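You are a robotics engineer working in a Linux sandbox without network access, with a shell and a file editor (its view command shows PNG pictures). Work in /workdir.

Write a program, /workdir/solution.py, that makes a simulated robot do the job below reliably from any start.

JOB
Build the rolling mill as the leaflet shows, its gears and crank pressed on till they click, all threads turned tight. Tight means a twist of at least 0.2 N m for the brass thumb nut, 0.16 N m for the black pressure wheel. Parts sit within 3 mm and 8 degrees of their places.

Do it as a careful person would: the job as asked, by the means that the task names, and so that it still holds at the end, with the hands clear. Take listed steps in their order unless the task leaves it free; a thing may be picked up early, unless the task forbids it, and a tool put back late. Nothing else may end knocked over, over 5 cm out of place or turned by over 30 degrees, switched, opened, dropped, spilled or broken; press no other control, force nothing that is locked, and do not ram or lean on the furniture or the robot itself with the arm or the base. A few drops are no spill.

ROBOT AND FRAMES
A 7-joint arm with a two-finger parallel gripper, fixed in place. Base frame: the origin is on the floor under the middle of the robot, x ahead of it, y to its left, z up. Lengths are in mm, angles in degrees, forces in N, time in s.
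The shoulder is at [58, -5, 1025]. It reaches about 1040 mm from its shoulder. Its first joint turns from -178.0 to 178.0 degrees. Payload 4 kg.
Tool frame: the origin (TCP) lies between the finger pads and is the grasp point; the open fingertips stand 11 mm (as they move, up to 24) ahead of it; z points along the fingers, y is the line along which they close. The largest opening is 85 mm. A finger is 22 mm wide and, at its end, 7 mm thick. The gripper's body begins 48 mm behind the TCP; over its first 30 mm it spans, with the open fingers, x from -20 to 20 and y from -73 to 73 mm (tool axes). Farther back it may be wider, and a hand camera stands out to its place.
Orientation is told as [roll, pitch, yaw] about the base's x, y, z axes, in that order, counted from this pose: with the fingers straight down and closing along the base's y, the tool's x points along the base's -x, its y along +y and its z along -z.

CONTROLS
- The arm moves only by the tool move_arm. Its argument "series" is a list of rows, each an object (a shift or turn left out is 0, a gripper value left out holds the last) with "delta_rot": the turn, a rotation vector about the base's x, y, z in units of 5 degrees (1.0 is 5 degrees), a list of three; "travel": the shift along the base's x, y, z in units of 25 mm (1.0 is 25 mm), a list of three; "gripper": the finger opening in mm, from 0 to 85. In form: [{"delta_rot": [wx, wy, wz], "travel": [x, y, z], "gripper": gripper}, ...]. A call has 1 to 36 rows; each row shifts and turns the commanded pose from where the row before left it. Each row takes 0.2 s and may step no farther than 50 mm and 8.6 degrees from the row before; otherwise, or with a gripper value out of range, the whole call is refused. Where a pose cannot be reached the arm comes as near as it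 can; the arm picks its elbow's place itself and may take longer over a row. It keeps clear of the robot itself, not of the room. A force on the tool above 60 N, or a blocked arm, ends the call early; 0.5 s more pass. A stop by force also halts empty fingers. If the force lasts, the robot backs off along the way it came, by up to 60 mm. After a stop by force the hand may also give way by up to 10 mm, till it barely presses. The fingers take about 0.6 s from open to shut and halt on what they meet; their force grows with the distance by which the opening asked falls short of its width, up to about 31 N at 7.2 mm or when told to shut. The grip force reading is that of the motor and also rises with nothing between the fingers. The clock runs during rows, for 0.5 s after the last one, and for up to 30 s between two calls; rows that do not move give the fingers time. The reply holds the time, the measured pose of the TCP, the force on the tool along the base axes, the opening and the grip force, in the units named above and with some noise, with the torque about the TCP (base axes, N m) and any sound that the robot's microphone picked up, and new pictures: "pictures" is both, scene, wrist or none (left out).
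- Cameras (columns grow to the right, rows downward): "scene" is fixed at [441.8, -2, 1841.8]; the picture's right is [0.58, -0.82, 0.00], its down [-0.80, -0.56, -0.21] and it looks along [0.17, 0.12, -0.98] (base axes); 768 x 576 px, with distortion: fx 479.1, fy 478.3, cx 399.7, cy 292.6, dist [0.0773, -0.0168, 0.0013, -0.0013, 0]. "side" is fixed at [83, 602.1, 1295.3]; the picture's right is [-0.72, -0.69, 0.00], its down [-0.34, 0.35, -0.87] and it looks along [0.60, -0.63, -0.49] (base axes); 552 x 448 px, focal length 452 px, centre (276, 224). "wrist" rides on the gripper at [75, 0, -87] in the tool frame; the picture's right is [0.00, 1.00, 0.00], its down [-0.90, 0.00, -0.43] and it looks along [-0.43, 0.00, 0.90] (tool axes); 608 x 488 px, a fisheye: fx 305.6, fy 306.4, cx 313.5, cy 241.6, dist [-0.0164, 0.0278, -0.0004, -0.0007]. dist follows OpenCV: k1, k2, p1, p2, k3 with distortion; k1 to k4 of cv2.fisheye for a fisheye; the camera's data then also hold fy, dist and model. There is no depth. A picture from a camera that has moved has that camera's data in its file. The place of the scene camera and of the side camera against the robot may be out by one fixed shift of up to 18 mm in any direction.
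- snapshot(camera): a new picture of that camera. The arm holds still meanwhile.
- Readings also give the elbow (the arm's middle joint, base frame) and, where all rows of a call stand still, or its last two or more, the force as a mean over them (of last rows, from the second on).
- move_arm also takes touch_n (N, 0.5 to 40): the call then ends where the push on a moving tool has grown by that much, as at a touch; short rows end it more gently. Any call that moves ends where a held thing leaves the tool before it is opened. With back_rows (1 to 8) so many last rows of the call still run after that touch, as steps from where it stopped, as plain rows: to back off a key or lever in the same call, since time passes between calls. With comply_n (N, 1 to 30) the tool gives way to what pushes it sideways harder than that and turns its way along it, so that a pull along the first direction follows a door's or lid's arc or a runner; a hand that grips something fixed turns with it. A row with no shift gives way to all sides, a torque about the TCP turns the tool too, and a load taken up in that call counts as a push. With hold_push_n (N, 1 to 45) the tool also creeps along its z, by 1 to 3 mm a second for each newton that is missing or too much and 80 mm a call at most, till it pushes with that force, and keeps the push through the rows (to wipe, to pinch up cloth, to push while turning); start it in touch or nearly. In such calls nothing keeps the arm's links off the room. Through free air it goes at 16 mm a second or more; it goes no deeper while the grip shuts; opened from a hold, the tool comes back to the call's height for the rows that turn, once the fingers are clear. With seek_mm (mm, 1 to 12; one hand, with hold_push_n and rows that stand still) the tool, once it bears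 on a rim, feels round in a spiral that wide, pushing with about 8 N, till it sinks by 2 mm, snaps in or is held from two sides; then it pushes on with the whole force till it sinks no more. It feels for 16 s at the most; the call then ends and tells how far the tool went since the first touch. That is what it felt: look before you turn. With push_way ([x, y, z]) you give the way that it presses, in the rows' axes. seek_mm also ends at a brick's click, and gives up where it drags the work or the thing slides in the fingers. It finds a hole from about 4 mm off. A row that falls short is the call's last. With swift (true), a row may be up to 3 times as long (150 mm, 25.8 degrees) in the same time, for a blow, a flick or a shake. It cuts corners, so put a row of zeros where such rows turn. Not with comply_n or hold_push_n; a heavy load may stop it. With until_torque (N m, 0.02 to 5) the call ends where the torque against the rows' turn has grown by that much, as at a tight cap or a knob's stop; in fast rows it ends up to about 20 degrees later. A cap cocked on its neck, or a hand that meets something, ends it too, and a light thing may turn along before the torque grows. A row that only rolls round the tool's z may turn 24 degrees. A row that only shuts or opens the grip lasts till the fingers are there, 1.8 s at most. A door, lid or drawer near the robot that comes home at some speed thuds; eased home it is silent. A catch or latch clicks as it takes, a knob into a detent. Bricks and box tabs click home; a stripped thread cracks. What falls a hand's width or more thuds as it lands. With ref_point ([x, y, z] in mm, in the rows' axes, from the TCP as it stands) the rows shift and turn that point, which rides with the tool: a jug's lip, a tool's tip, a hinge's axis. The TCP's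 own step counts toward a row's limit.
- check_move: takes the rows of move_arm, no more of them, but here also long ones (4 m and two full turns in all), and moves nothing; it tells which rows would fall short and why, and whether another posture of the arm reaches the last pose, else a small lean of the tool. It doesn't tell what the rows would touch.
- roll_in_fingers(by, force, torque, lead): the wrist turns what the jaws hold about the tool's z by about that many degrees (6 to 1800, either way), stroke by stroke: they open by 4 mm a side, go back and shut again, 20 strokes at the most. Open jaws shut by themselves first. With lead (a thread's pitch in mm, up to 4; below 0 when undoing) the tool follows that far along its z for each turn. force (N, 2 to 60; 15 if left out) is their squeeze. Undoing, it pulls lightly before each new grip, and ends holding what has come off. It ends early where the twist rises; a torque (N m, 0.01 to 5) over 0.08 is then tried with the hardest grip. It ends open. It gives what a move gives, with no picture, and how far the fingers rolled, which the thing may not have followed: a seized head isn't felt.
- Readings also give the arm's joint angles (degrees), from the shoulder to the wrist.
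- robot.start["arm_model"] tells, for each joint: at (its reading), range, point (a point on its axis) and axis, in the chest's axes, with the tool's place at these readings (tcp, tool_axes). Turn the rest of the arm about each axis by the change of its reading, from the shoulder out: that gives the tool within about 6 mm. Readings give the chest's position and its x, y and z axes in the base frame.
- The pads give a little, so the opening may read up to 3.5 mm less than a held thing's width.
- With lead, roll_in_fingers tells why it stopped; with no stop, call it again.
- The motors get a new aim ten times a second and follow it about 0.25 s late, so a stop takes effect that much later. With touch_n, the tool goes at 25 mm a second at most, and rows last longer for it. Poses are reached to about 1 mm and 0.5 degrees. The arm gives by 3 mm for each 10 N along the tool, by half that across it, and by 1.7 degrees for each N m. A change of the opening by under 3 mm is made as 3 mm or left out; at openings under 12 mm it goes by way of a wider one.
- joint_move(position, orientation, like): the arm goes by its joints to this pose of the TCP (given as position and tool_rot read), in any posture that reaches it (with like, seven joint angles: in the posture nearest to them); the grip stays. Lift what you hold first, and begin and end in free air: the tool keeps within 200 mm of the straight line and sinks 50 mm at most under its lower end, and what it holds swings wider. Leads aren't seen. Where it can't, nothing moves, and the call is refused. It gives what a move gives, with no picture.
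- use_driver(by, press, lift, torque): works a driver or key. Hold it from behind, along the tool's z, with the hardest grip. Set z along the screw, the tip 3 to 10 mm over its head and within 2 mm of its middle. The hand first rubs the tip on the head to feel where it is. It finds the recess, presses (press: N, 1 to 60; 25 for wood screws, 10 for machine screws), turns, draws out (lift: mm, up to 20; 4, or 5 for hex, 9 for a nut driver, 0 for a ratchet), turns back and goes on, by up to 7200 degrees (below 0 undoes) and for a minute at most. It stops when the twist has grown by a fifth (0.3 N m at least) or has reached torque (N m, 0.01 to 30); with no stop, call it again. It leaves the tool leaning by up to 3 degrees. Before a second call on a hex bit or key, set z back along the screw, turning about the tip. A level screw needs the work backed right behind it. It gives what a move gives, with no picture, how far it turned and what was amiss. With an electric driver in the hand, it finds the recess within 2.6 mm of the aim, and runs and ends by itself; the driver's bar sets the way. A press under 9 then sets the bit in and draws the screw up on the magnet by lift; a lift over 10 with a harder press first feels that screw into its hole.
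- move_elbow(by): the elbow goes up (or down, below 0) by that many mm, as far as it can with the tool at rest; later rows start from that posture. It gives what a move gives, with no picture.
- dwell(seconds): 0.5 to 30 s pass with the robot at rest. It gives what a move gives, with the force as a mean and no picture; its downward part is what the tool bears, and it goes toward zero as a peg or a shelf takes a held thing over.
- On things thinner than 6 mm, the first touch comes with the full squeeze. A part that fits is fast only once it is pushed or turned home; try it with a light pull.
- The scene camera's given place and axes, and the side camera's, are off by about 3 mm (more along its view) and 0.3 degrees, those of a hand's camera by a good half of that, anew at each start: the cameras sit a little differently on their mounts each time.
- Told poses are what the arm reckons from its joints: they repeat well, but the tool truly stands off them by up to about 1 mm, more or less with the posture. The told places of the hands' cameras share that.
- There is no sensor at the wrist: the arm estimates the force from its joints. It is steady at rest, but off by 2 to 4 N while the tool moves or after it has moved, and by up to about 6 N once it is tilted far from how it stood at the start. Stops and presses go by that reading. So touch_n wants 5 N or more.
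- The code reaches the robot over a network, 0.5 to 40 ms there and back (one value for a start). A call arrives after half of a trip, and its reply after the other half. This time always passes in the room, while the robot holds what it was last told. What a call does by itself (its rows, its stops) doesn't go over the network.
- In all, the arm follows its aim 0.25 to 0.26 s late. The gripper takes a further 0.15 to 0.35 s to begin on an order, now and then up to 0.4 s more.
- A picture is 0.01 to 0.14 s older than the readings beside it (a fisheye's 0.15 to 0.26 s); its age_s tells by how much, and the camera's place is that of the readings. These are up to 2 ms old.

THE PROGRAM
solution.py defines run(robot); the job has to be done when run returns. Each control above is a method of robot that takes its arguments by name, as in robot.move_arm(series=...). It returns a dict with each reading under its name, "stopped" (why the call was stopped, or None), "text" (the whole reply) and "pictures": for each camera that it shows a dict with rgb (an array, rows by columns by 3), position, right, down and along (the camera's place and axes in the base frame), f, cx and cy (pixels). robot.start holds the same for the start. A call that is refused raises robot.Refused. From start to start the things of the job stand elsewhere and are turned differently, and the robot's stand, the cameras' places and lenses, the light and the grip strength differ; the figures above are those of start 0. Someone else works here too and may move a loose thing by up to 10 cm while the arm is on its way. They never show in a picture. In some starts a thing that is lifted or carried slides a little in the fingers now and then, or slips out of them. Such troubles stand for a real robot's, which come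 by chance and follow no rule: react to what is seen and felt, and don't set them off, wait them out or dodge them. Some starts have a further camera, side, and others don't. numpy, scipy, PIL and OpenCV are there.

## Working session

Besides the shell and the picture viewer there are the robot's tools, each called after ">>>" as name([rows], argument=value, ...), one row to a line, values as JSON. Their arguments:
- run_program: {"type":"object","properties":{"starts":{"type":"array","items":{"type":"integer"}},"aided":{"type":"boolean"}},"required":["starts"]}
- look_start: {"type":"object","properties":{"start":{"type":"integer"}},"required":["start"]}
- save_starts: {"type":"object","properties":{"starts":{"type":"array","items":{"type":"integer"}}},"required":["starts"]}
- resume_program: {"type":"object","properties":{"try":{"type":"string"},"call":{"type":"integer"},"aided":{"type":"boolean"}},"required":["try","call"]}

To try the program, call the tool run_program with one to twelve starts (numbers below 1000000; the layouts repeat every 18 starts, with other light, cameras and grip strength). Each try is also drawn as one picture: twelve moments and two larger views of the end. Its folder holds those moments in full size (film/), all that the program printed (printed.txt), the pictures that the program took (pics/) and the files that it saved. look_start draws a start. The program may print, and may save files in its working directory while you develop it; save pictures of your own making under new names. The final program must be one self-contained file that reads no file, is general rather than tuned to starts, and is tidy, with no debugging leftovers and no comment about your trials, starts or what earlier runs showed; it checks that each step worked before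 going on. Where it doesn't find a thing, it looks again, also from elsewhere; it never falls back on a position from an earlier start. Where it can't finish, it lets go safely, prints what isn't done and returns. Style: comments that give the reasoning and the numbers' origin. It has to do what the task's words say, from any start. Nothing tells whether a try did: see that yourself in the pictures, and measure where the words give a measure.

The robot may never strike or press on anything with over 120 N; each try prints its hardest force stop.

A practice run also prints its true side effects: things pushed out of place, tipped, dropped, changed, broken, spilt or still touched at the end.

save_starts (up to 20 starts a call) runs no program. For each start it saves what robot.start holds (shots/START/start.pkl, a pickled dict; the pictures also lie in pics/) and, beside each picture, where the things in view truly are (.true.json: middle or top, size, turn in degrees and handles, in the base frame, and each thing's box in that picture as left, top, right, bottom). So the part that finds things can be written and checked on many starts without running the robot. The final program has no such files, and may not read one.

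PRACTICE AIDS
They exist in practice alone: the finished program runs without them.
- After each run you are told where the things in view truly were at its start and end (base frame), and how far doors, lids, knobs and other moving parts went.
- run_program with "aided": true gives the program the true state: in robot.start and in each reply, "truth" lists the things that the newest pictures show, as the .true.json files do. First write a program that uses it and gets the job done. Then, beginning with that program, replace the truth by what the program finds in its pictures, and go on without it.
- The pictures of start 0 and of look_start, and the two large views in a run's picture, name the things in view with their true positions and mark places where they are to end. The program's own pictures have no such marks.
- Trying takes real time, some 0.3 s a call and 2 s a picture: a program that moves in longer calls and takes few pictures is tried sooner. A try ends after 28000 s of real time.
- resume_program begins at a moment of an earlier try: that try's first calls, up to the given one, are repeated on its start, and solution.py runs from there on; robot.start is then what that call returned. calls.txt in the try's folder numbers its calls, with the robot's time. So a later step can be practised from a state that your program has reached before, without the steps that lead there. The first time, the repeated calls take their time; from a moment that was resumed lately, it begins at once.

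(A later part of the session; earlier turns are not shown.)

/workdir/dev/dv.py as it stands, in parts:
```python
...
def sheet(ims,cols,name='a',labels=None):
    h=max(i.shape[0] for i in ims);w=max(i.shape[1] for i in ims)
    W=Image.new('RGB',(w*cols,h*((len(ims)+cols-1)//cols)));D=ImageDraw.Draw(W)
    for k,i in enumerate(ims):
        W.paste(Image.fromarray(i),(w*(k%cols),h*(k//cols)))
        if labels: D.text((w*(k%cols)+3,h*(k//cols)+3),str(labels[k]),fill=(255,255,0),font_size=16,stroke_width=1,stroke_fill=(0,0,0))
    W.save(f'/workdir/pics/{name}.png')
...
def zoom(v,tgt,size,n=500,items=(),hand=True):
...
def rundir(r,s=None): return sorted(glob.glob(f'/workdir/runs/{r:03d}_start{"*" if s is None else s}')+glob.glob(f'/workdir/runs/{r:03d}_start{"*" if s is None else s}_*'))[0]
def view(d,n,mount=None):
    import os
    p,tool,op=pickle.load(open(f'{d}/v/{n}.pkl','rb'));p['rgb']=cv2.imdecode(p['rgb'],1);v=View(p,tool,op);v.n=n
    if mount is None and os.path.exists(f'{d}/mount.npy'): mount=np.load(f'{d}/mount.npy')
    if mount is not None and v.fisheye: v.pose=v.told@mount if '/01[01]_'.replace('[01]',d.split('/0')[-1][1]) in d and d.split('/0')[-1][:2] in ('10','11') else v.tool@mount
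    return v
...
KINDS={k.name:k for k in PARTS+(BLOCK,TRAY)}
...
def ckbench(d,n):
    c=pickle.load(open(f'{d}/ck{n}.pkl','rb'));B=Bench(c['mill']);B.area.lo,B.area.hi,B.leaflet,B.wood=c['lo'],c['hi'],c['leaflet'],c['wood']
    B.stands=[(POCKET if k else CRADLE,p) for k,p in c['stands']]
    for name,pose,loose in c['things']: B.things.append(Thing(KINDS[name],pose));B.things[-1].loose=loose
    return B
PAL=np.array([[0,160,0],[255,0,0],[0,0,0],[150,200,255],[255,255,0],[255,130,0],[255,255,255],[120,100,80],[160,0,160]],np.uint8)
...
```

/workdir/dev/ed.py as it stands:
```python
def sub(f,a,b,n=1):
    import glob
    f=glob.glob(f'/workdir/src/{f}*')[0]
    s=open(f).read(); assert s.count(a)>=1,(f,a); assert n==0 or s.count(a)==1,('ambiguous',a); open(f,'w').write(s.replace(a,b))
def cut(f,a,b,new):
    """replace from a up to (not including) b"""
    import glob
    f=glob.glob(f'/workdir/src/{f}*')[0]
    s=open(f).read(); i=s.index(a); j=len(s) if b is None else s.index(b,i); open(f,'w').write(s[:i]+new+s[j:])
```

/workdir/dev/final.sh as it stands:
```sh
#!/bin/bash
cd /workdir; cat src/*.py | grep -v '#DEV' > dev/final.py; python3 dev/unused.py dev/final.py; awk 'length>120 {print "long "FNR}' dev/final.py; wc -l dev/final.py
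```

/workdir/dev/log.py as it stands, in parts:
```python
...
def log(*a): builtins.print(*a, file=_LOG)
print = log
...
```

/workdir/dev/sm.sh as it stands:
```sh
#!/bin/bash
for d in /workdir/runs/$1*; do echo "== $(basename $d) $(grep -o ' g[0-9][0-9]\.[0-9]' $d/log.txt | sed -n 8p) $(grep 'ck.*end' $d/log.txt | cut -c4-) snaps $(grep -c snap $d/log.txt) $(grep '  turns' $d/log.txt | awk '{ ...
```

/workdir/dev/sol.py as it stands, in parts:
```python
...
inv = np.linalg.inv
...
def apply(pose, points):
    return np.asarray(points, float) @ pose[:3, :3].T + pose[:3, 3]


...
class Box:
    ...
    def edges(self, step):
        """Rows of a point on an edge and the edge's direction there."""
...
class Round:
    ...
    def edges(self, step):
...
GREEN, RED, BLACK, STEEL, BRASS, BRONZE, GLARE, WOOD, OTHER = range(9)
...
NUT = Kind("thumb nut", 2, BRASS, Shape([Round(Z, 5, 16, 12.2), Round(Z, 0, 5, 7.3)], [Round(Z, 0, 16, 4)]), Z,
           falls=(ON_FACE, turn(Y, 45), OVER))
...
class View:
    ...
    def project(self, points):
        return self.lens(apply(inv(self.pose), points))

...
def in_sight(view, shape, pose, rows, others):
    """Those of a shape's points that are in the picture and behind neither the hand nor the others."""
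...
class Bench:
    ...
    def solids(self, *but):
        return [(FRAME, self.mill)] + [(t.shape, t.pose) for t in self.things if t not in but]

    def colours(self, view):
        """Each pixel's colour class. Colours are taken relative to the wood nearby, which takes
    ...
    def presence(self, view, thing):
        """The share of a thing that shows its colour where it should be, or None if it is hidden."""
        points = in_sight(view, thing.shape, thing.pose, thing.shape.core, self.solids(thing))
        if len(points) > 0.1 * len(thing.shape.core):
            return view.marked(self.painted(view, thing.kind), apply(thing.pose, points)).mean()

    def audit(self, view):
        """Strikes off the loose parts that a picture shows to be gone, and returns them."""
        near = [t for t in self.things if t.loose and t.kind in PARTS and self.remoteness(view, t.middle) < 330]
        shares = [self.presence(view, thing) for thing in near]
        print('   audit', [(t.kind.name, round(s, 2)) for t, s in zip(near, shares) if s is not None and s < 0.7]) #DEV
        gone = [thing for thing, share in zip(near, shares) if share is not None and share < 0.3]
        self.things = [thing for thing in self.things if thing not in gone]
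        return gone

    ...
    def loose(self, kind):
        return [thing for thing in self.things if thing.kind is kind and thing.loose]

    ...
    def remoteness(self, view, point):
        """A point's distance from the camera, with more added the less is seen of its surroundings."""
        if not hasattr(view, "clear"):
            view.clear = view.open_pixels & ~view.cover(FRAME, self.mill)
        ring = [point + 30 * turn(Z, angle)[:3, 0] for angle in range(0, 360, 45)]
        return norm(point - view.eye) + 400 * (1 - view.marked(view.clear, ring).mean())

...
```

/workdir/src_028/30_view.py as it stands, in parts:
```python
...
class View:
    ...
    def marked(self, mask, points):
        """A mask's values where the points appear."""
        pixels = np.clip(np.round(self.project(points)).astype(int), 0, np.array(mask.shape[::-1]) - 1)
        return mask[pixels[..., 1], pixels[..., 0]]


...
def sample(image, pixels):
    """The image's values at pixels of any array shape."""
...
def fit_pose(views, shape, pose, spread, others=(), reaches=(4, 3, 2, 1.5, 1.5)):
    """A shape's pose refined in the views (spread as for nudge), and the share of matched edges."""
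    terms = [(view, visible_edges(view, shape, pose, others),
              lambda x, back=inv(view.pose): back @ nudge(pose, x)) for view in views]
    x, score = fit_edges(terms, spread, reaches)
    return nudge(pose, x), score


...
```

```bash
cd /workdir; cat dev/dv.py; cat dev/log.py dev/ck.py; ls runs/028_start3614 | head -30
```

```text
import pickle,glob
from sol import *
from PIL import Image, ImageDraw
from scipy.spatial import cKDTree
np.set_printoptions(precision=2, suppress=True, linewidth=170)
CAMT=np.eye(4);CAMT[:3,:3]=np.array([[0,1,0],unit([-.9031,0,-.4296]),unit([-.4296,0,.9031])]).T;CAMT[:3,3]=[75,0,-87]
def sheet(ims,cols,name='a',labels=None):
    h=max(i.shape[0] for i in ims);w=max(i.shape[1] for i in ims)
    W=Image.new('RGB',(w*cols,h*((len(ims)+cols-1)//cols)));D=ImageDraw.Draw(W)
    for k,i in enumerate(ims):
        W.paste(Image.fromarray(i),(w*(k%cols),h*(k//cols)))
        if labels: D.text((w*(k%cols)+3,h*(k//cols)+3),str(labels[k]),fill=(255,255,0),font_size=16,stroke_width=1,stroke_fill=(0,0,0))
    W.save(f'/workdir/pics/{name}.png')
def oldviews(d):
    out={}
    for k,p in pickle.load(open(f'/workdir/runs/{d}/views.pkl','rb')).items():
        v=View(p)
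        if v.fisheye: v.tool=v.told@inv(CAMT); v.opening=p['tool'][2] if 'tool' in p else 85.
        out[k]=v
    return out
def zoom(v,tgt,size,n=500,items=(),hand=True):
    d=np.asarray(tgt,float)-v.eye; L=norm(d); d/=L
    r=np.cross(d,Z)
    if norm(r)<0.2: r=-v.pose[:3,0]; r=r-d*(r@d)
    r=unit(r); dn=np.cross(d,r); g=(np.arange(n)-(n-1)/2)*size/n
    m=v.project(tgt+g[None,:,None]*r+g[:,None,None]*dn).astype(np.float32)
    im=cv2.remap(v.rgb,m,None,cv2.INTER_CUBIC)
    im=(255*np.clip(im*(235/np.percentile(im,99.5))/255,0,1)**0.7).astype(np.uint8)
    for k,(sh,po) in enumerate(items):
        q=apply(po,visible_edges(v,sh,po,[o for j,o in enumerate(items) if j!=k])[:,:3])-v.eye
        for p in np.c_[q@r,q@dn]/(q@d)[:,None]*L*n/size+(n-1)/2:
            cv2.circle(im,tuple(int(round(c*16)) for c in p),14,[(255,0,0),(0,0,255),(255,0,255),(0,255,255)][k%4],-1,cv2.LINE_AA,4)
    return im
def fit_dims(views,build,dims,poses,spread,fixed=(),mount=None,iters=(3,2,1.5,1.5),hand=True,others=()):
    """views: list of (view, instance index). fits dims + poses (+ camera mount)"""
    dims=dict(dims);names=[k for k in dims if k not in fixed];free=np.flatnonzero(spread);poses=list(poses)
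    N=len(names)+len(free)*len(poses)+(6 if mount is not None else 0)
    for reach in iters:
        sh=build(**dims);per=[build(**{**dims,k:dims[k]+.02}) for k in names];J=[];r=[];w=[]
        for v,i in views:
            if mount is not None: v.pose=v.told@nudge(np.eye(4),mount)
            po=poses[i];rows=visible_edges(v,sh,po,others);L=inv(v.pose)@po
            if len(rows)<8: continue
            px,nn=edge_pixels(v,rows,L);m,ww=nearest_edges(v,px,nn,reach);j=np.zeros((len(m),N));eye=apply(inv(po),v.eye)
            for k,s in enumerate(per):
                R2=np.vstack([s.edges]+[e for q in s.solids for e in q.outline(eye,s.step)])
                idx=cKDTree(R2*[1,1,1,5,5,5]).query(rows*[1,1,1,5,5,5])[1];d=R2[idx,:3]-rows[:,:3];d-=rows[:,3:]*(d*rows[:,3:]).sum(1)[:,None]
                d[norm(d)>.07]=0
                j[:,k]=((v.lens(apply(L,rows[:,:3]+d))-px)*nn).sum(1)/.02
            for k,f in enumerate(free):
                j[:,len(names)+i*len(free)+k]=((v.lens(apply(inv(v.pose)@nudge(po,np.eye(6)[f]*.01),rows[:,:3]))-px)*nn).sum(1)/.01
            if mount is not None:
                for f in range(6): j[:,N-6+f]=((v.lens(apply(inv(v.told@nudge(np.eye(4),mount+np.eye(6)[f]*.01))@po,rows[:,:3]))-px)*nn).sum(1)/.01
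            J.append(j);r.append(m);w.append(ww)
        J=np.vstack(J);r=np.hstack(r);w=np.hstack(w);s=np.zeros(N)
        for _ in range(6):
            W=w/(1+((r-J@s)/(.35*reach))**2);H=J.T@(W[:,None]*J)+np.eye(N)*.5;s=np.linalg.solve(H,J.T@(W*r))
        for k,nm in enumerate(names): dims[nm]+=s[k]
        for i in range(len(poses)):
            x=np.zeros(6);x[free]=s[len(names)+i*len(free):][:len(free)];poses[i]=nudge(poses[i],x)
        if mount is not None: mount=mount+s[-6:]
    sd=np.sqrt(np.diag(inv(H)))
    print(', '.join(f'{k}={dims[k]:.2f}'+(f'(±{sd[i]:.1f})' if sd[i]>.15 else '') for i,k in enumerate(names)),'| score %.2f'%np.mean(w*(np.abs(r-J@s)<1)),'rms %.2f'%np.sqrt(np.average((r-J@s)**2,weights=W)))
    for p in poses: print('  pose',p[:3,3],'yaw %.2f'%heading(p[:3,0]),p[:3,2])
    if mount is not None: print('  mount',mount)
    return dims,poses,mount
def rundir(r,s=None): return sorted(glob.glob(f'/workdir/runs/{r:03d}_start{"*" if s is None else s}')+glob.glob(f'/workdir/runs/{r:03d}_start{"*" if s is None else s}_*'))[0]
def view(d,n,mount=None):
    import os
    p,tool,op=pickle.load(open(f'{d}/v/{n}.pkl','rb'));p['rgb']=cv2.imdecode(p['rgb'],1);v=View(p,tool,op);v.n=n
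    if mount is None and os.path.exists(f'{d}/mount.npy'): mount=np.load(f'{d}/mount.npy')
    if mount is not None and v.fisheye: v.pose=v.told@mount if '/01[01]_'.replace('[01]',d.split('/0')[-1][1]) in d and d.split('/0')[-1][:2] in ('10','11') else v.tool@mount
    return v
def defaults(f):
    import inspect
    return {k:float(p.default) for k,p in inspect.signature(f).parameters.items()}
def sdir(s): return rundir(10 if s<6 else 11,s)
def ortho(B,vs,sc=1.25,lab=True):
    g=np.stack(np.meshgrid(np.arange(-400,600,sc),np.arange(380,-280,-sc),8),-1)[:,:,0];P=apply(B.mill,g);out=np.zeros(g.shape,np.uint8);best=np.full(g.shape[:2],1e9)
    for v in vs:
        px=v.project(P).astype(np.float32);ok=cv2.remap((v.open_pixels&~v.cover(FRAME,B.mill)).astype(np.uint8),px,None,0)>0
        d=np.where(ok,norm(P-v.eye),1e9);m=d<best;best[m]=d[m];out[m]=cv2.remap(v.rgb,px,None,1)[m]
    f=lambda p:((apply(inv(B.mill),p)[...,:2]-[-400,380])*[1,-1]/sc).astype(int)
    for t in B.things:
        for q in f(apply(t.pose,t.shape.points[::3])): cv2.circle(out,tuple(q.tolist()),0,(0,255,255))
        cv2.putText(out,t.kind.name[:5],tuple((f(t.middle)+[-15,-16]).tolist()),0,.38,(255,255,255),1,16)
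    lo,hi=B.area.lo,B.area.hi;cv2.polylines(out,[f(apply(B.mill,[[lo[0],lo[1],0],[hi[0],lo[1],0],[hi[0],hi[1],0],[lo[0],hi[1],0]]))],1,(255,0,0));cv2.polylines(out,[f(apply(B.leaflet,[[-210,0,0],[210,0,0]]))],0,(255,0,0),2)
    return out
KINDS={k.name:k for k in PARTS+(BLOCK,TRAY)}
def layout(s):
    m,lo,hi,lf,th=pickle.load(open(f'/workdir/dev/layout{s}.pkl','rb'));B=Bench(m);B.area.lo,B.area.hi,B.leaflet=lo,hi,lf;B.things=[Thing(KINDS[n],p) for n,p in th];return B
def sviews(s): d=sdir(s);return [view(d,n) for n in range(3,len(glob.glob(d+'/v/*'))+1)]
class FakeRobot:
    def __init__(s,n=0): s.start=pickle.load(open(f'/workdir/shots/{n}/start.pkl','rb'))
def ckbench(d,n):
    c=pickle.load(open(f'{d}/ck{n}.pkl','rb'));B=Bench(c['mill']);B.area.lo,B.area.hi,B.leaflet,B.wood=c['lo'],c['hi'],c['leaflet'],c['wood']
    B.stands=[(POCKET if k else CRADLE,p) for k,p in c['stands']]
    for name,pose,loose in c['things']: B.things.append(Thing(KINDS[name],pose));B.things[-1].loose=loose
    return B
PAL=np.array([[0,160,0],[255,0,0],[0,0,0],[150,200,255],[255,255,0],[255,130,0],[255,255,255],[120,100,80],[160,0,160]],np.uint8)
import re
def examines(d):
    """(kind, views, point, bench) for each EXAMINE in a log"""
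    out=[];ck=None;L=open(d+'/log.txt').read().split('\n')
    first=int([l for l in L if l.startswith('== ck')][0].split()[2])
    for l in L:
        if l.startswith('== ck'): ck=int(l.split()[2])
        m=re.match(r'EXAMINE (.*?) (\[.*?\]) (\[.*?\]) ',l)
        if m:
            B=ckbench(d,ck or first);k=KINDS[m[1]];p=np.array(eval(m[3]))
            B.things=[t for t in B.things if not(t.kind is k and norm(t.middle-p)<25)]
            out.append((k,eval(m[2]),p,B))
    return out
_TN = {'lower bearing': 'bronze', 'upper bearing': 'bronze', 'spacer': 'spacer', 'long roller': 'long', 'short roller': 'short', 'steel table': 'feed', 'top plate': 'bridge', 'thumb nut': 'nut', 'pressure wheel': 'pressure', 'centre gear': 'silver', 'crank': 'crank'}
def hands(d):
    H={h['n']:h for h in (pickle.load(open(f,'rb')) for f in glob.glob(d+'/h*.pkl'))}
    for n in sorted(H):
        h=H[n]
        if h['tag']=='grip': continue
        k=KINDS[h['kind']];a,b=view(d,h['first']),view(d,n);I=H[h['first']]['in_hand'];e=[]
        for hh,v in ((H[h['first']],a),(h,b)):
            m=apply(v.tool@I,k.shape.middle);T=[t for t in hh['truth'] if _TN.get(k.name,k.name) in t['name'] and norm(m-t['centre'])<20]
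            e.append((inv(v.tool)[:3,:3]@(T[0]['centre']-m),wrap(T[0]['tilt']-angle_between(Z,(v.tool@I)[:3,2]),180)) if T else None)
        yield k,a,b,I,e
def lastck(d): return max(int(re.findall(r'ck(\d+)',f)[-1]) for f in glob.glob(d+'/ck*.pkl'))
def firstck(d): return min(int(re.findall(r'ck(\d+)',f)[-1]) for f in glob.glob(d+'/ck*.pkl'))

# ======== dev logging ========
import pickle, time, sys, builtins, traceback, os
np.set_printoptions(precision=2, suppress=True, linewidth=170)
cv2.setNumThreads(1)
_LOG = open('log.txt', 'w', buffering=1)
def log(*a): builtins.print(*a, file=_LOG)
print = log
_STD = ('t','position','tool_rot','wrist_force','torque','opening','gripper_force','joint angles','elbow','chest position','chest axes',"joints allow a turn about the tool's z of",'mean force')
class Logged:
    def __init__(s, r): s.r = r; s.start = r.start; s.Refused = r.Refused; s.n = 0; s.t0 = time.time()
    def __getattr__(s, name):
        f = getattr(s.r, name)
        def g(**k):
            r = f(**k); s.n += 1
            a = {x: (len(y) if x == 'series' else np.round(y, 2).tolist() if not isinstance(y, (str,bool)) else y) for x, y in k.items()}
            if 'series' in k and 'gripper' in k['series'][0]: a['g'] = round(k['series'][0]['gripper'], 1)
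            a = ' '.join(f'{x}={y}' for x, y in a.items()).replace('series=', 'n').replace('pictures=wrist','pic')
            if 'position' in r:
                ex = ' | '.join(l for l in r['text'].split('\n') if l.split(':')[0] not in _STD)
                log(f"  #{s.n+s.n0} t{r['t']:.0f} {name[:4]} {a} p{r['position']} F{np.round(r.get('mean force', r['wrist_force']),1).tolist()} T{r['torque']} o{r['opening']} g{r['gripper_force']} j{np.round(r['joint angles']).astype(int)[2:].tolist()}".replace(', ', ' '), ex)
            elif name != 'snapshot': log(f'  #{s.n} {name}', r['text'][:300])
            return r
        return g
os.makedirs('v', exist_ok=True)
_VN = [0]
_vinit = View.__init__
def _vi(self, picture, tool=None, opening=None):
    _vinit(self, picture, tool, opening); _VN[0] += 1; self.n = _VN[0]
    p = dict(picture); p['rgb'] = cv2.imencode('.png', self.rgb)[1]
    pickle.dump((p, tool, opening), open(f'v/{self.n}.pkl', 'wb')); log(f'  view {self.n}')
View.__init__ = _vi

# ======== dev checkpoints ========
def save_ck(b, name):
    B = b.bench; n = b.robot.n + b.robot.n0
    pickle.dump(dict(mount=b.arm.mount, mill=B.mill, lo=B.area.lo, hi=B.area.hi, leaflet=B.leaflet, wood=B.wood, stands=[(s is POCKET, p) for s, p in B.stands],
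        things=[(t.kind.name, t.pose, t.loose) for t in B.things], aim=b.arm.aim, last_seen=b.last_seen), open(f'ck{n}.pkl', 'wb'))
    np.save('mount.npy', b.arm.mount); log(f'== ck {n} {name} real {time.time()-b.robot.t0:.0f}s cpu {time.process_time():.0f}s')
def load_ck(b, d, n):
    import glob
    c = pickle.load(open(glob.glob(f'/workdir/runs/{d:03d}_*/ck{n}.pkl')[0] if isinstance(d, int) else f'/workdir/runs/{d}/ck{n}.pkl', 'rb')); K = {k.name: k for k in PARTS + (BLOCK, TRAY)}
    b.arm.mount = c['mount']; B = b.bench = Bench(c['mill']); b.planner = Planner(b.arm, B); b.robot.n0 = n
    B.area.lo, B.area.hi, B.leaflet, B.wood = c['lo'], c['hi'], c['leaflet'], c['wood']
    B.stands = [(POCKET if k else CRADLE, p) for k, p in c['stands']]
    for name, pose, loose in c['things']:
        B.things.append(Thing(K[name], pose)); B.things[-1].loose = loose
    b.last_seen = c.get('last_seen'); np.save('mount.npy', b.arm.mount); b.arm.aim = c['aim']
Logged.n0 = 0
_TN = {'lower bearing': 'bronze', 'upper bearing': 'bronze', 'spacer': 'spacer', 'long roller': 'long', 'short roller': 'short', 'steel table': 'feed', 'top plate': 'bridge', 'thumb nut': 'nut', 'pressure wheel': 'pressure', 'centre gear': 'silver', 'crank': 'crank'}
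def tr(b, thing, held=0):
    T = [t for t in b.arm.reply.get('truth') or [] if _TN.get(thing.kind.name, thing.kind.name) in t['name']]
    if not T: return
    pose = b.arm.pose @ b.in_hand if held else thing.pose; m = apply(pose, thing.shape.middle)
    t = min(T, key=lambda t: norm(m - t['centre'])); d = t['centre'] - m
    if norm(d) < 40: log('   TRUE-est', 'tool' if held else 'mill', inv(b.arm.pose if held else b.bench.mill)[:3, :3] @ d, 'yaw', round(wrap(t['yaw'] - heading(pose[:3, 0]), 90)), 'tilt', t['tilt'], 'est tilt', round(angle_between(Z, pose[:3, 2])))
RESUME = None
def run(robot):
    robot = Logged(robot); b = Builder(robot)
    try:
        if RESUME: load_ck(b, *RESUME)
        else: b.get_bearings(); save_ck(b, "start"); b.make_room()
        for kind, seat in STEPS:
            if not any(t.kind is kind and not t.loose and norm((b.bench.mill @ seat - t.pose)[:3, 3]) < 10 for t in b.bench.things): b.mount(kind, seat)
        for step in b.unseated(): log('TROUBLE unseated'); b.mount(*step)
        b.withdraw(); save_ck(b, 'end'); log('ALL DONE')
    except Exception as e:
        log('FAILED', traceback.format_exc()); builtins.print('FAILED', repr(e))
def dump_hand(b, view, tag):
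    T = [t for t in b.arm.reply.get('truth') or []]
    pickle.dump(dict(n=view.n, tag=tag, kind=b.held.kind.name, in_hand=b.in_hand, truth=T, first=b.first_sight.n), open(f'h{view.n}.pkl', 'wb'))
    log('hand', tag, view.n); tr(b, b.held, 1)
calls.txt
ck106.pkl
ck117.pkl
ck127.pkl
ck136.pkl
ck155.pkl
ck166.pkl
ck177.pkl
ck18.pkl
ck188.pkl
ck199.pkl
ck221.pkl
ck243.pkl
ck263.pkl
ck283.pkl
ck29.pkl
ck294.pkl
ck306.pkl
ck318.pkl
ck333.pkl
ck40.pkl
ck51.pkl
ck62.pkl
ck73.pkl
ck84.pkl
ck87.pkl
ck95.pkl
film
film.png
h101.pkl
```

```bash
cd /workdir/dev; cat > t.py <<'E'
from dv import *
d=rundir(28,3614);B=ckbench(d,84)
nut=min(B.loose(NUT),key=lambda t:apply(inv(B.mill),t.middle)[0])
ims=[]
for n in (39,45):
    v=view(d,n);print(v.project(nut.middle),B.presence(v,nut),B.remoteness(v,nut.middle))
    im=v.rgb.copy();im[~v.open_pixels]//=2
    c=PAL[B.colours(v)]
    pts=in_sight(v,nut.shape,nut.pose,nut.shape.core,B.solids(nut));print(len(pts),len(nut.shape.core))
    for p in v.project(apply(nut.pose,pts)).astype(int): c[p[1],p[0]]=(0,0,255)
    ims+=[im,c,zoom(v,nut.middle,80,488,[(nut.shape,nut.pose)])]
sheet(ims,3)
E
python3 t.py
```

```text
[178.82 152.55] 0.1388888888888889 202.06158488792263
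72 72
[177.27 149.12] 0.1111111111111111 201.80531808925733
72 72
```

View /workdir/pics/a.png

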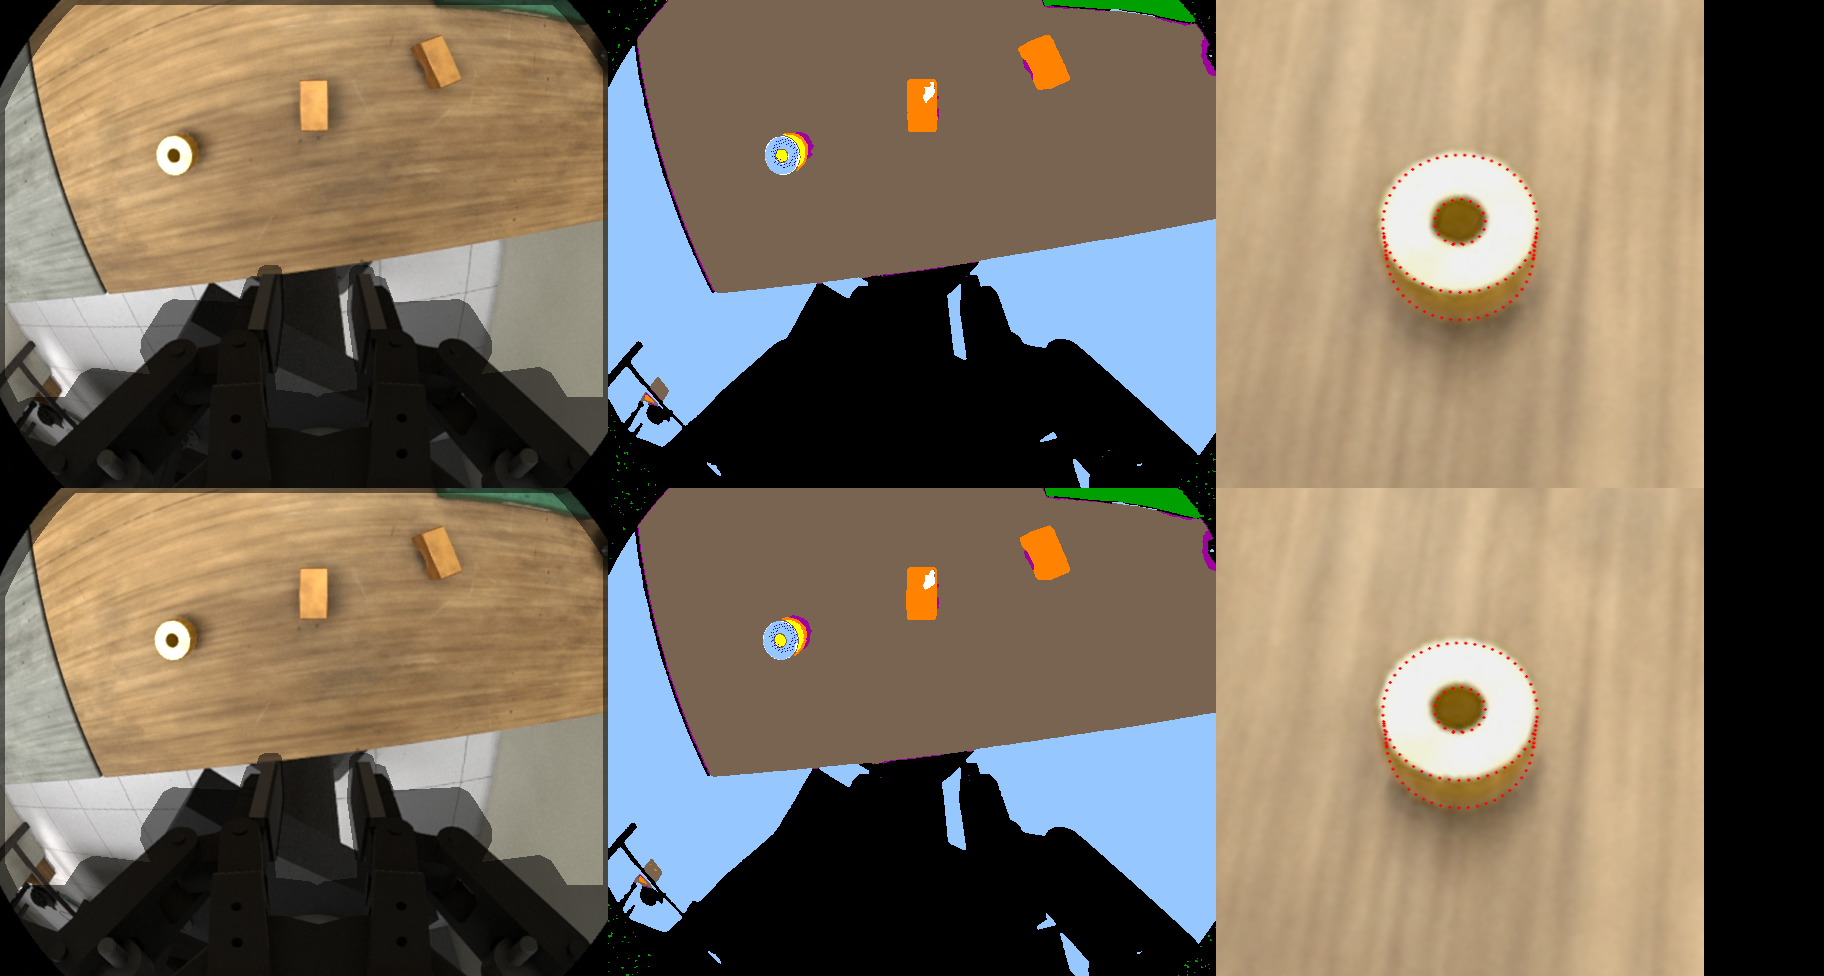

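```bash
cd /workdir/dev; sed -n '/^def fit_edges/,/^def search/p' ../src/30_view.py; cat > t.py <<'E'
from dv import *
import os
for d in sorted(glob.glob('/workdir/runs/02[5-8]_*')):
    if not os.path.exists(d+'/log.txt'): continue
    ck=None;n=None
    for l in open(d+'/log.txt'):
        if l.startswith('== ck'): ck=int(l.split()[2])
        if l.startswith('  view'): n=int(l.split()[1])
        if l.startswith('   audit') and ck:
            for name,s in eval(l[9:]):
                if s<0.3:
                    B=ckbench(d,ck)
                    try: v=view(d,n)
                    except Exception as e: continue
                    for t in B.loose(KINDS[name]):
                        p=B.presence(v,t)
                        if p is not None and p<0.35 and B.remoteness(v,t.middle)<335:
                            pts=apply(t.pose,in_sight(v,t.shape,t.pose,t.shape.core,B.solids(t)))
                            e=fit_pose([v],t.shape,t.pose,[1,1,0,0,0,1],B.solids(t))[1]
                            print(d[-15:],n,name,round(s,2),'edges %.2f'%(e/t.kind.sharpness),'wood %.2f'%v.marked(B.colours(v)==WOOD,pts).mean(),'rgb',np.median(sample(v.rgb.astype(np.float32),v.project(pts)),0))
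E
python3 t.py
```

```text
def fit_edges(terms, spread, reaches):
    """The parameters that lay model edges on the pictures' edges, and the share that then match.

    Each term is (view, edge rows, function from the parameters to the pose in the camera's axes).
    spread tells how far each parameter is expected to be from 0; one with 0 stays fixed.
    reaches tells within how many pixels each round of the fit looks for the edges.
    """
    spread = np.asarray(spread, float)
    free = np.flatnonzero(spread)
    x = np.zeros(len(spread))
    terms = [term for term in terms if len(term[1]) >= 8]
    if not terms:
        return x, 0.0
    for reach in reaches:
        slopes, misses, weights = [], [], []
        for view, rows, local in terms:
            pixels, normals = edge_pixels(view, rows, local(x))
            miss, weight = nearest_edges(view, pixels, normals, reach)
            moved = [view.lens(apply(local(x + 0.01 * e), rows[:, :3])) for e in np.eye(len(x))[free]]
            slopes.append(((np.reshape(moved, (-1,) + pixels.shape) - pixels) * normals).sum(2).T / 0.01)
            misses.append(miss)
            weights.append(weight)
        slope, miss, weight = np.vstack(slopes), np.hstack(misses), np.hstack(weights)
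        step, prior = np.zeros(len(free)), 1 / spread[free] ** 2
        # Least squares in which edges that disagree with the rest, such as shadows, lose their weight.
        for _ in range(5):
            w = weight / (1 + ((miss - slope @ step) / (0.35 * reach)) ** 2)
            step = np.linalg.solve(slope.T @ (w[:, None] * slope) + np.diag(prior),
                                   slope.T @ (w * miss) - prior * x[free])
        x[free] += step
    return x, float(np.mean(weight * (np.abs(miss - slope @ step) < 1)))


def fit_pose(views, shape, pose, spread, others=(), reaches=(4, 3, 2, 1.5, 1.5)):
    """A shape's pose refined in the views (spread as for nudge), and the share of matched edges."""
    terms = [(view, visible_edges(view, shape, pose, others),
              lambda x, back=inv(view.pose): back @ nudge(pose, x)) for view in views]
    x, score = fit_edges(terms, spread, reaches)
    return nudge(pose, x), score


def search(view, shape, poses, reach, mask=None):
ns/026_start104 61 pressure wheel 0.11 edges 0.12 wood 0.89 rgb [77.9  59.05 40.85]
ns/026_start107 88 pressure wheel 0.0 edges 0.05 wood 1.00 rgb [139.59 111.16  82.33]
s/027_start3604 47 pressure wheel 0.0 edges 0.12 wood 1.00 rgb [99.84 83.57 63.09]
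s/028_start3614 39 thumb nut 0.14 edges 1.23 wood 0.07 rgb [254.69 254.49 241.56]
s/028_start3616 79 pressure wheel 0.04 edges 0.15 wood 1.00 rgb [100.03  77.42  56.08]
```

```bash
cd /workdir/dev; cat > t.py <<'E'
from ed import *
sub('50','''        gone = [thing for thing, share in zip(near, shares) if share is not None and share < 0.3]
''','''        # A face that mirrors the lamp loses its colour, but keeps its edges.
        gone = [t for t, share in zip(near, shares) if share is not None and share < 0.3
                and fit_pose([view], t.shape, t.pose, [1, 1, 0, 0, 0, 1], self.solids(t))[1] < 0.6 * t.kind.sharpness]
''')
E
python3 t.py; ./final.sh; cd ..; dev/sm.sh 028 | cut -c1-200 | grep -v 3614 | head -80
```

```text
unused def run
unused local outline {'eye', 'step'}
unused global run
2069 dev/final.py
== 028_start3610  g44.5 ck 295 end real 1633s cpu 106s snaps 3 6.0 6.0 2.9 2.9 
SLID lower bearing 3
SLID spacer 3
heard: thud | stopped in row 9: the held thing left the tool; the commanded pose is now the measured one
TROUBLE a move ended early: stopped in row 9: the held thing left the tool; the commanded pose is now the measured one
EXAMINE upper bearing  1.66 [-71.24 -85.8    7.5 ]
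== 028_start3611  g29.0 ck 338 end real 1790s cpu 122s snaps 3 6.1 6.1 2.9 3.0 
TROUBLE the fingers missed the lower bearing
EXAMINE lower bearing  1.55 [ -86.  -157.1   10. ]
SLID spacer 1
SLID steel table 2
heard: thud | stopped in row 30: the held thing left the tool; the commanded pose is now the measured one
TROUBLE a move ended early: stopped in row 30: the held thing left the tool; the commanded pose is now the measured one
EXAMINE steel table  1.68 [-92.18  93.84   5.  ]
TROUBLE a move ended early: stopped in row 6: the held thing left the tool; the commanded pose is now the measured one
EXAMINE steel table  0.28 [203.39 300.46  48.88]
EXAMINE steel table  0.0 [186.85 250.25   5.  ]
EXAMINE steel table  1.69 [-70.37 101.06   5.  ]
SLID pressure wheel 3
== 028_start3612  g31.4 ck 288 end real 1645s cpu 96s snaps 3 6.1 6.2 3.0 3.0 
== 028_start3613  g35.9 ck 305 end real 1676s cpu 102s snaps 3 6.1 6.4 3.0 2.9 
SLID short roller 3
TROUBLE a move ended early: stopped in row 3: the held thing left the tool; the commanded pose is now the measured one
EXAMINE upper bearing  1.62 [-113.67 -168.33   10.  ]
TROUBLE the thumb nut is not where it was
EXAMINE thumb nut  1.83 [-238.12 -128.69    8.  ]
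TROUBLE the thumb nut is not where it was
EXAMINE thumb nut  1.85 [-238.02 -128.61    8.  ]
TROUBLE the thumb nut is not where it was
EXAMINE thumb nut  1.85 [-238.15 -128.71    8.  ]
TROUBLE the thumb nut is not where it was
EXAMINE thumb nut  1.88 [-238.18 -128.69    8.  ]
TROUBLE the thumb nut is not where it was
EXAMINE thumb nut  1.79 [-238.17 -128.72    8.  ]
TROUBLE the thumb nut is not where it was
EXAMINE thumb nut  1.87 [-238.05 -128.71    8.  ]
== 028_start3615  g31.8 ck 295 end real 1698s cpu 94s snaps 3 6.1 6.2 2.9 2.9 
== 028_start3616  g38.1 ck 299 end real 1645s cpu 104s snaps 3 6.1 6.0 3.0 2.9 
EXAMINE pressure wheel  1.4 [267.07  38.33  19.43]
TROUBLE the pressure wheel is not where it was
EXAMINE pressure wheel  1.34 [350.28 -75.56  15.01]
== 028_start3617  g33.2 ck 351 end real 1814s cpu 123s snaps 3 6.7 6.2 2.9 2.9 
TROUBLE the fingers missed the lower bearing
EXAMINE lower bearing  1.58 [ -70.32 -184.28   10.  ]
TROUBLE a move ended early: stopped in row 3: the held thing left the tool; the commanded pose is now the measured one
EXAMINE spacer  1.44 [-212.72  -24.2    17.5 ]
TROUBLE a move ended early: stopped in row 3: the held thing left the tool; the commanded pose is now the measured one
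EXAMINE spacer  1.52 [-213.96  -23.67   17.5 ]
SLID spacer 4
TROUBLE a move ended early: stopped in row 13: the held thing left the tool; the commanded pose is now the measured one
EXAMINE steel table  1.84 [-134.64   24.53    5.  ]
TROUBLE a move ended early: stopped in row 3: the held thing left the tool; the commanded pose is now the measured one
EXAMINE top plate  1.75 [145.95 104.33  18.  ]
SLID pressure wheel 3
== 028_start50004  g32.6 ck 312 end real 1669s cpu 97s snaps 3 6.2 6.0 2.9 2.9 
MAKE ROOM crank 4.662881676405788
== 028_start50013  g29.2 ck 341 end real 1794s cpu 117s snaps 3 6.0 6.1 2.9 2.9 
EXAMINE pressure wheel  1.57 [354.39 139.83  19.43]
TROUBLE the fingers missed the steel table
EXAMINE steel table  1.68 [196.82 -49.71   5.66]
ROUTE steel table 1.1 False w 44.63700560053064  gripcost 1.09 ROUGH
EXAMINE steel table  1.77 [254.   -62.18   5.  ]
```

```bash
cd /workdir; grep -n -B22 -A6 "fingers missed" runs/028_start50013/log.txt | cut -c1-210 | head -90
```

```text
263-  #115 t334 move n4 pic p[637.3 92.6 901.2] F[-0.4 -2.1 0.2] T[0.36 0.02 0.0] o14.8 g29.1 j[8 98 -46 37 -97] 
264-  view 50
265-frame [-0.14  0.35  0.  ] 0.75
266-hand hover 50
267-  #116 t335 move n3 p[637.6 92.3 892.7] F[-1.2 -1.8 0.4] T[0.19 -0.15 -0.01] o14.8 g28.7 j[7 99 -48 36 -96] 
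268-  #117 t337 move n3 touch_n=7 p[637.8 92.4 880.3] F[-0.6 -1.9 -0.1] T[0.4 -0.12 -0.04] o14.8 g28.9 j[6 99 -49 34 -94] 
269-   short -0.5
270-  #118 t338 move n3 g=20.8 p[637.9 92.4 880.4] F[-0.8 -2.2 0.4] T[0.41 -0.12 -0.04] o20.4 g0.0 j[6 99 -49 34 -94] 
271-  #119 t340 move n3 p[637.9 92.7 921.0] F[-0.6 -1.2 0.4] T[0.32 0.04 -0.08] o20.4 g0.0 j[9 97 -45 39 -100] 
272-  #120 t345 move n24 pic g=85.0 p[651.6 16.3 893.3] F[-1.9 -0.9 -0.7] T[0.09 -0.36 0.02] o85.2 g0.2 j[-9 66 7 68 4] 
273-  view 51
274-CHECK upper bearing 51 [0.94] [-0.17  0.43  0.  ] 1.3 0.88
275-== ck 120 steel table real 540s cpu 58s
276-ROUTE steel table 5.4 True w 44 [ 0.   21.   23.14] [ 0.  0. -1.] gripcost 0.51 
277-  #121 t351 move n16 pic g=60.0 p[702.6 -45.7 835.5] F[-0.8 -1.5 -0.4] T[0.25 -0.14 0.08] o60.4 g0.0 j[8 55 -7 69 -55] 
278-  view 52
279-seen 52 [0.21 0.21 0.  ] [-0.13] 0.95 1.0
280-   audit []
281-  #122 t353 move n5 g=60.0 p[726.4 -94.3 774.7] F[-1.4 -1.2 -0.5] T[0.13 -0.35 -0.06] o60.4 g0.1 j[8 47 -8 68 -52] 
282-  #123 t354 move n3 touch_n=7 p[725.6 -93.6 762.7] F[0.5 -1.2 0.4] T[0.13 -0.03 0.05] o60.4 g0.1 j[8 48 -8 67 -51] 
283-  #124 t357 move n4 pic g=0.0 p[726.0 -94.2 763.9] F[-0.1 -2.0 1.8] T[0.18 -0.21 0.06] o0.0 g23.1 j[8 48 -8 67 -51] 
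284-  view 53
285:Mishap: the fingers missed the steel table.
286:TROUBLE the fingers missed the steel table
287-  #125 t358 move n3 p[725.6 -94.2 803.3] F[-2.3 -1.3 -2.6] T[0.22 -0.38 0.01] o0.0 g23.5 j[8 46 -8 71 -52] 
288-== ck 125 steel table real 558s cpu 60s
289-  #126 t361 move n14 pic g=85.0 p[623.5 -55.8 954.5] F[-1.1 -1.2 -0.3] T[0.23 -0.26 -0.02] o85.2 g0.0 j[-5 74 3 65 -2] 
290-  view 54
291-   audit []
292-  #127 t364 move n8 pic g=85.0 p[723.0 -147.8 954.6] F[-1.1 -0.4 -1.0] T[0.02 -0.21 0.02] o85.2 g0.1 j[-2 38 2 83 0] 
```

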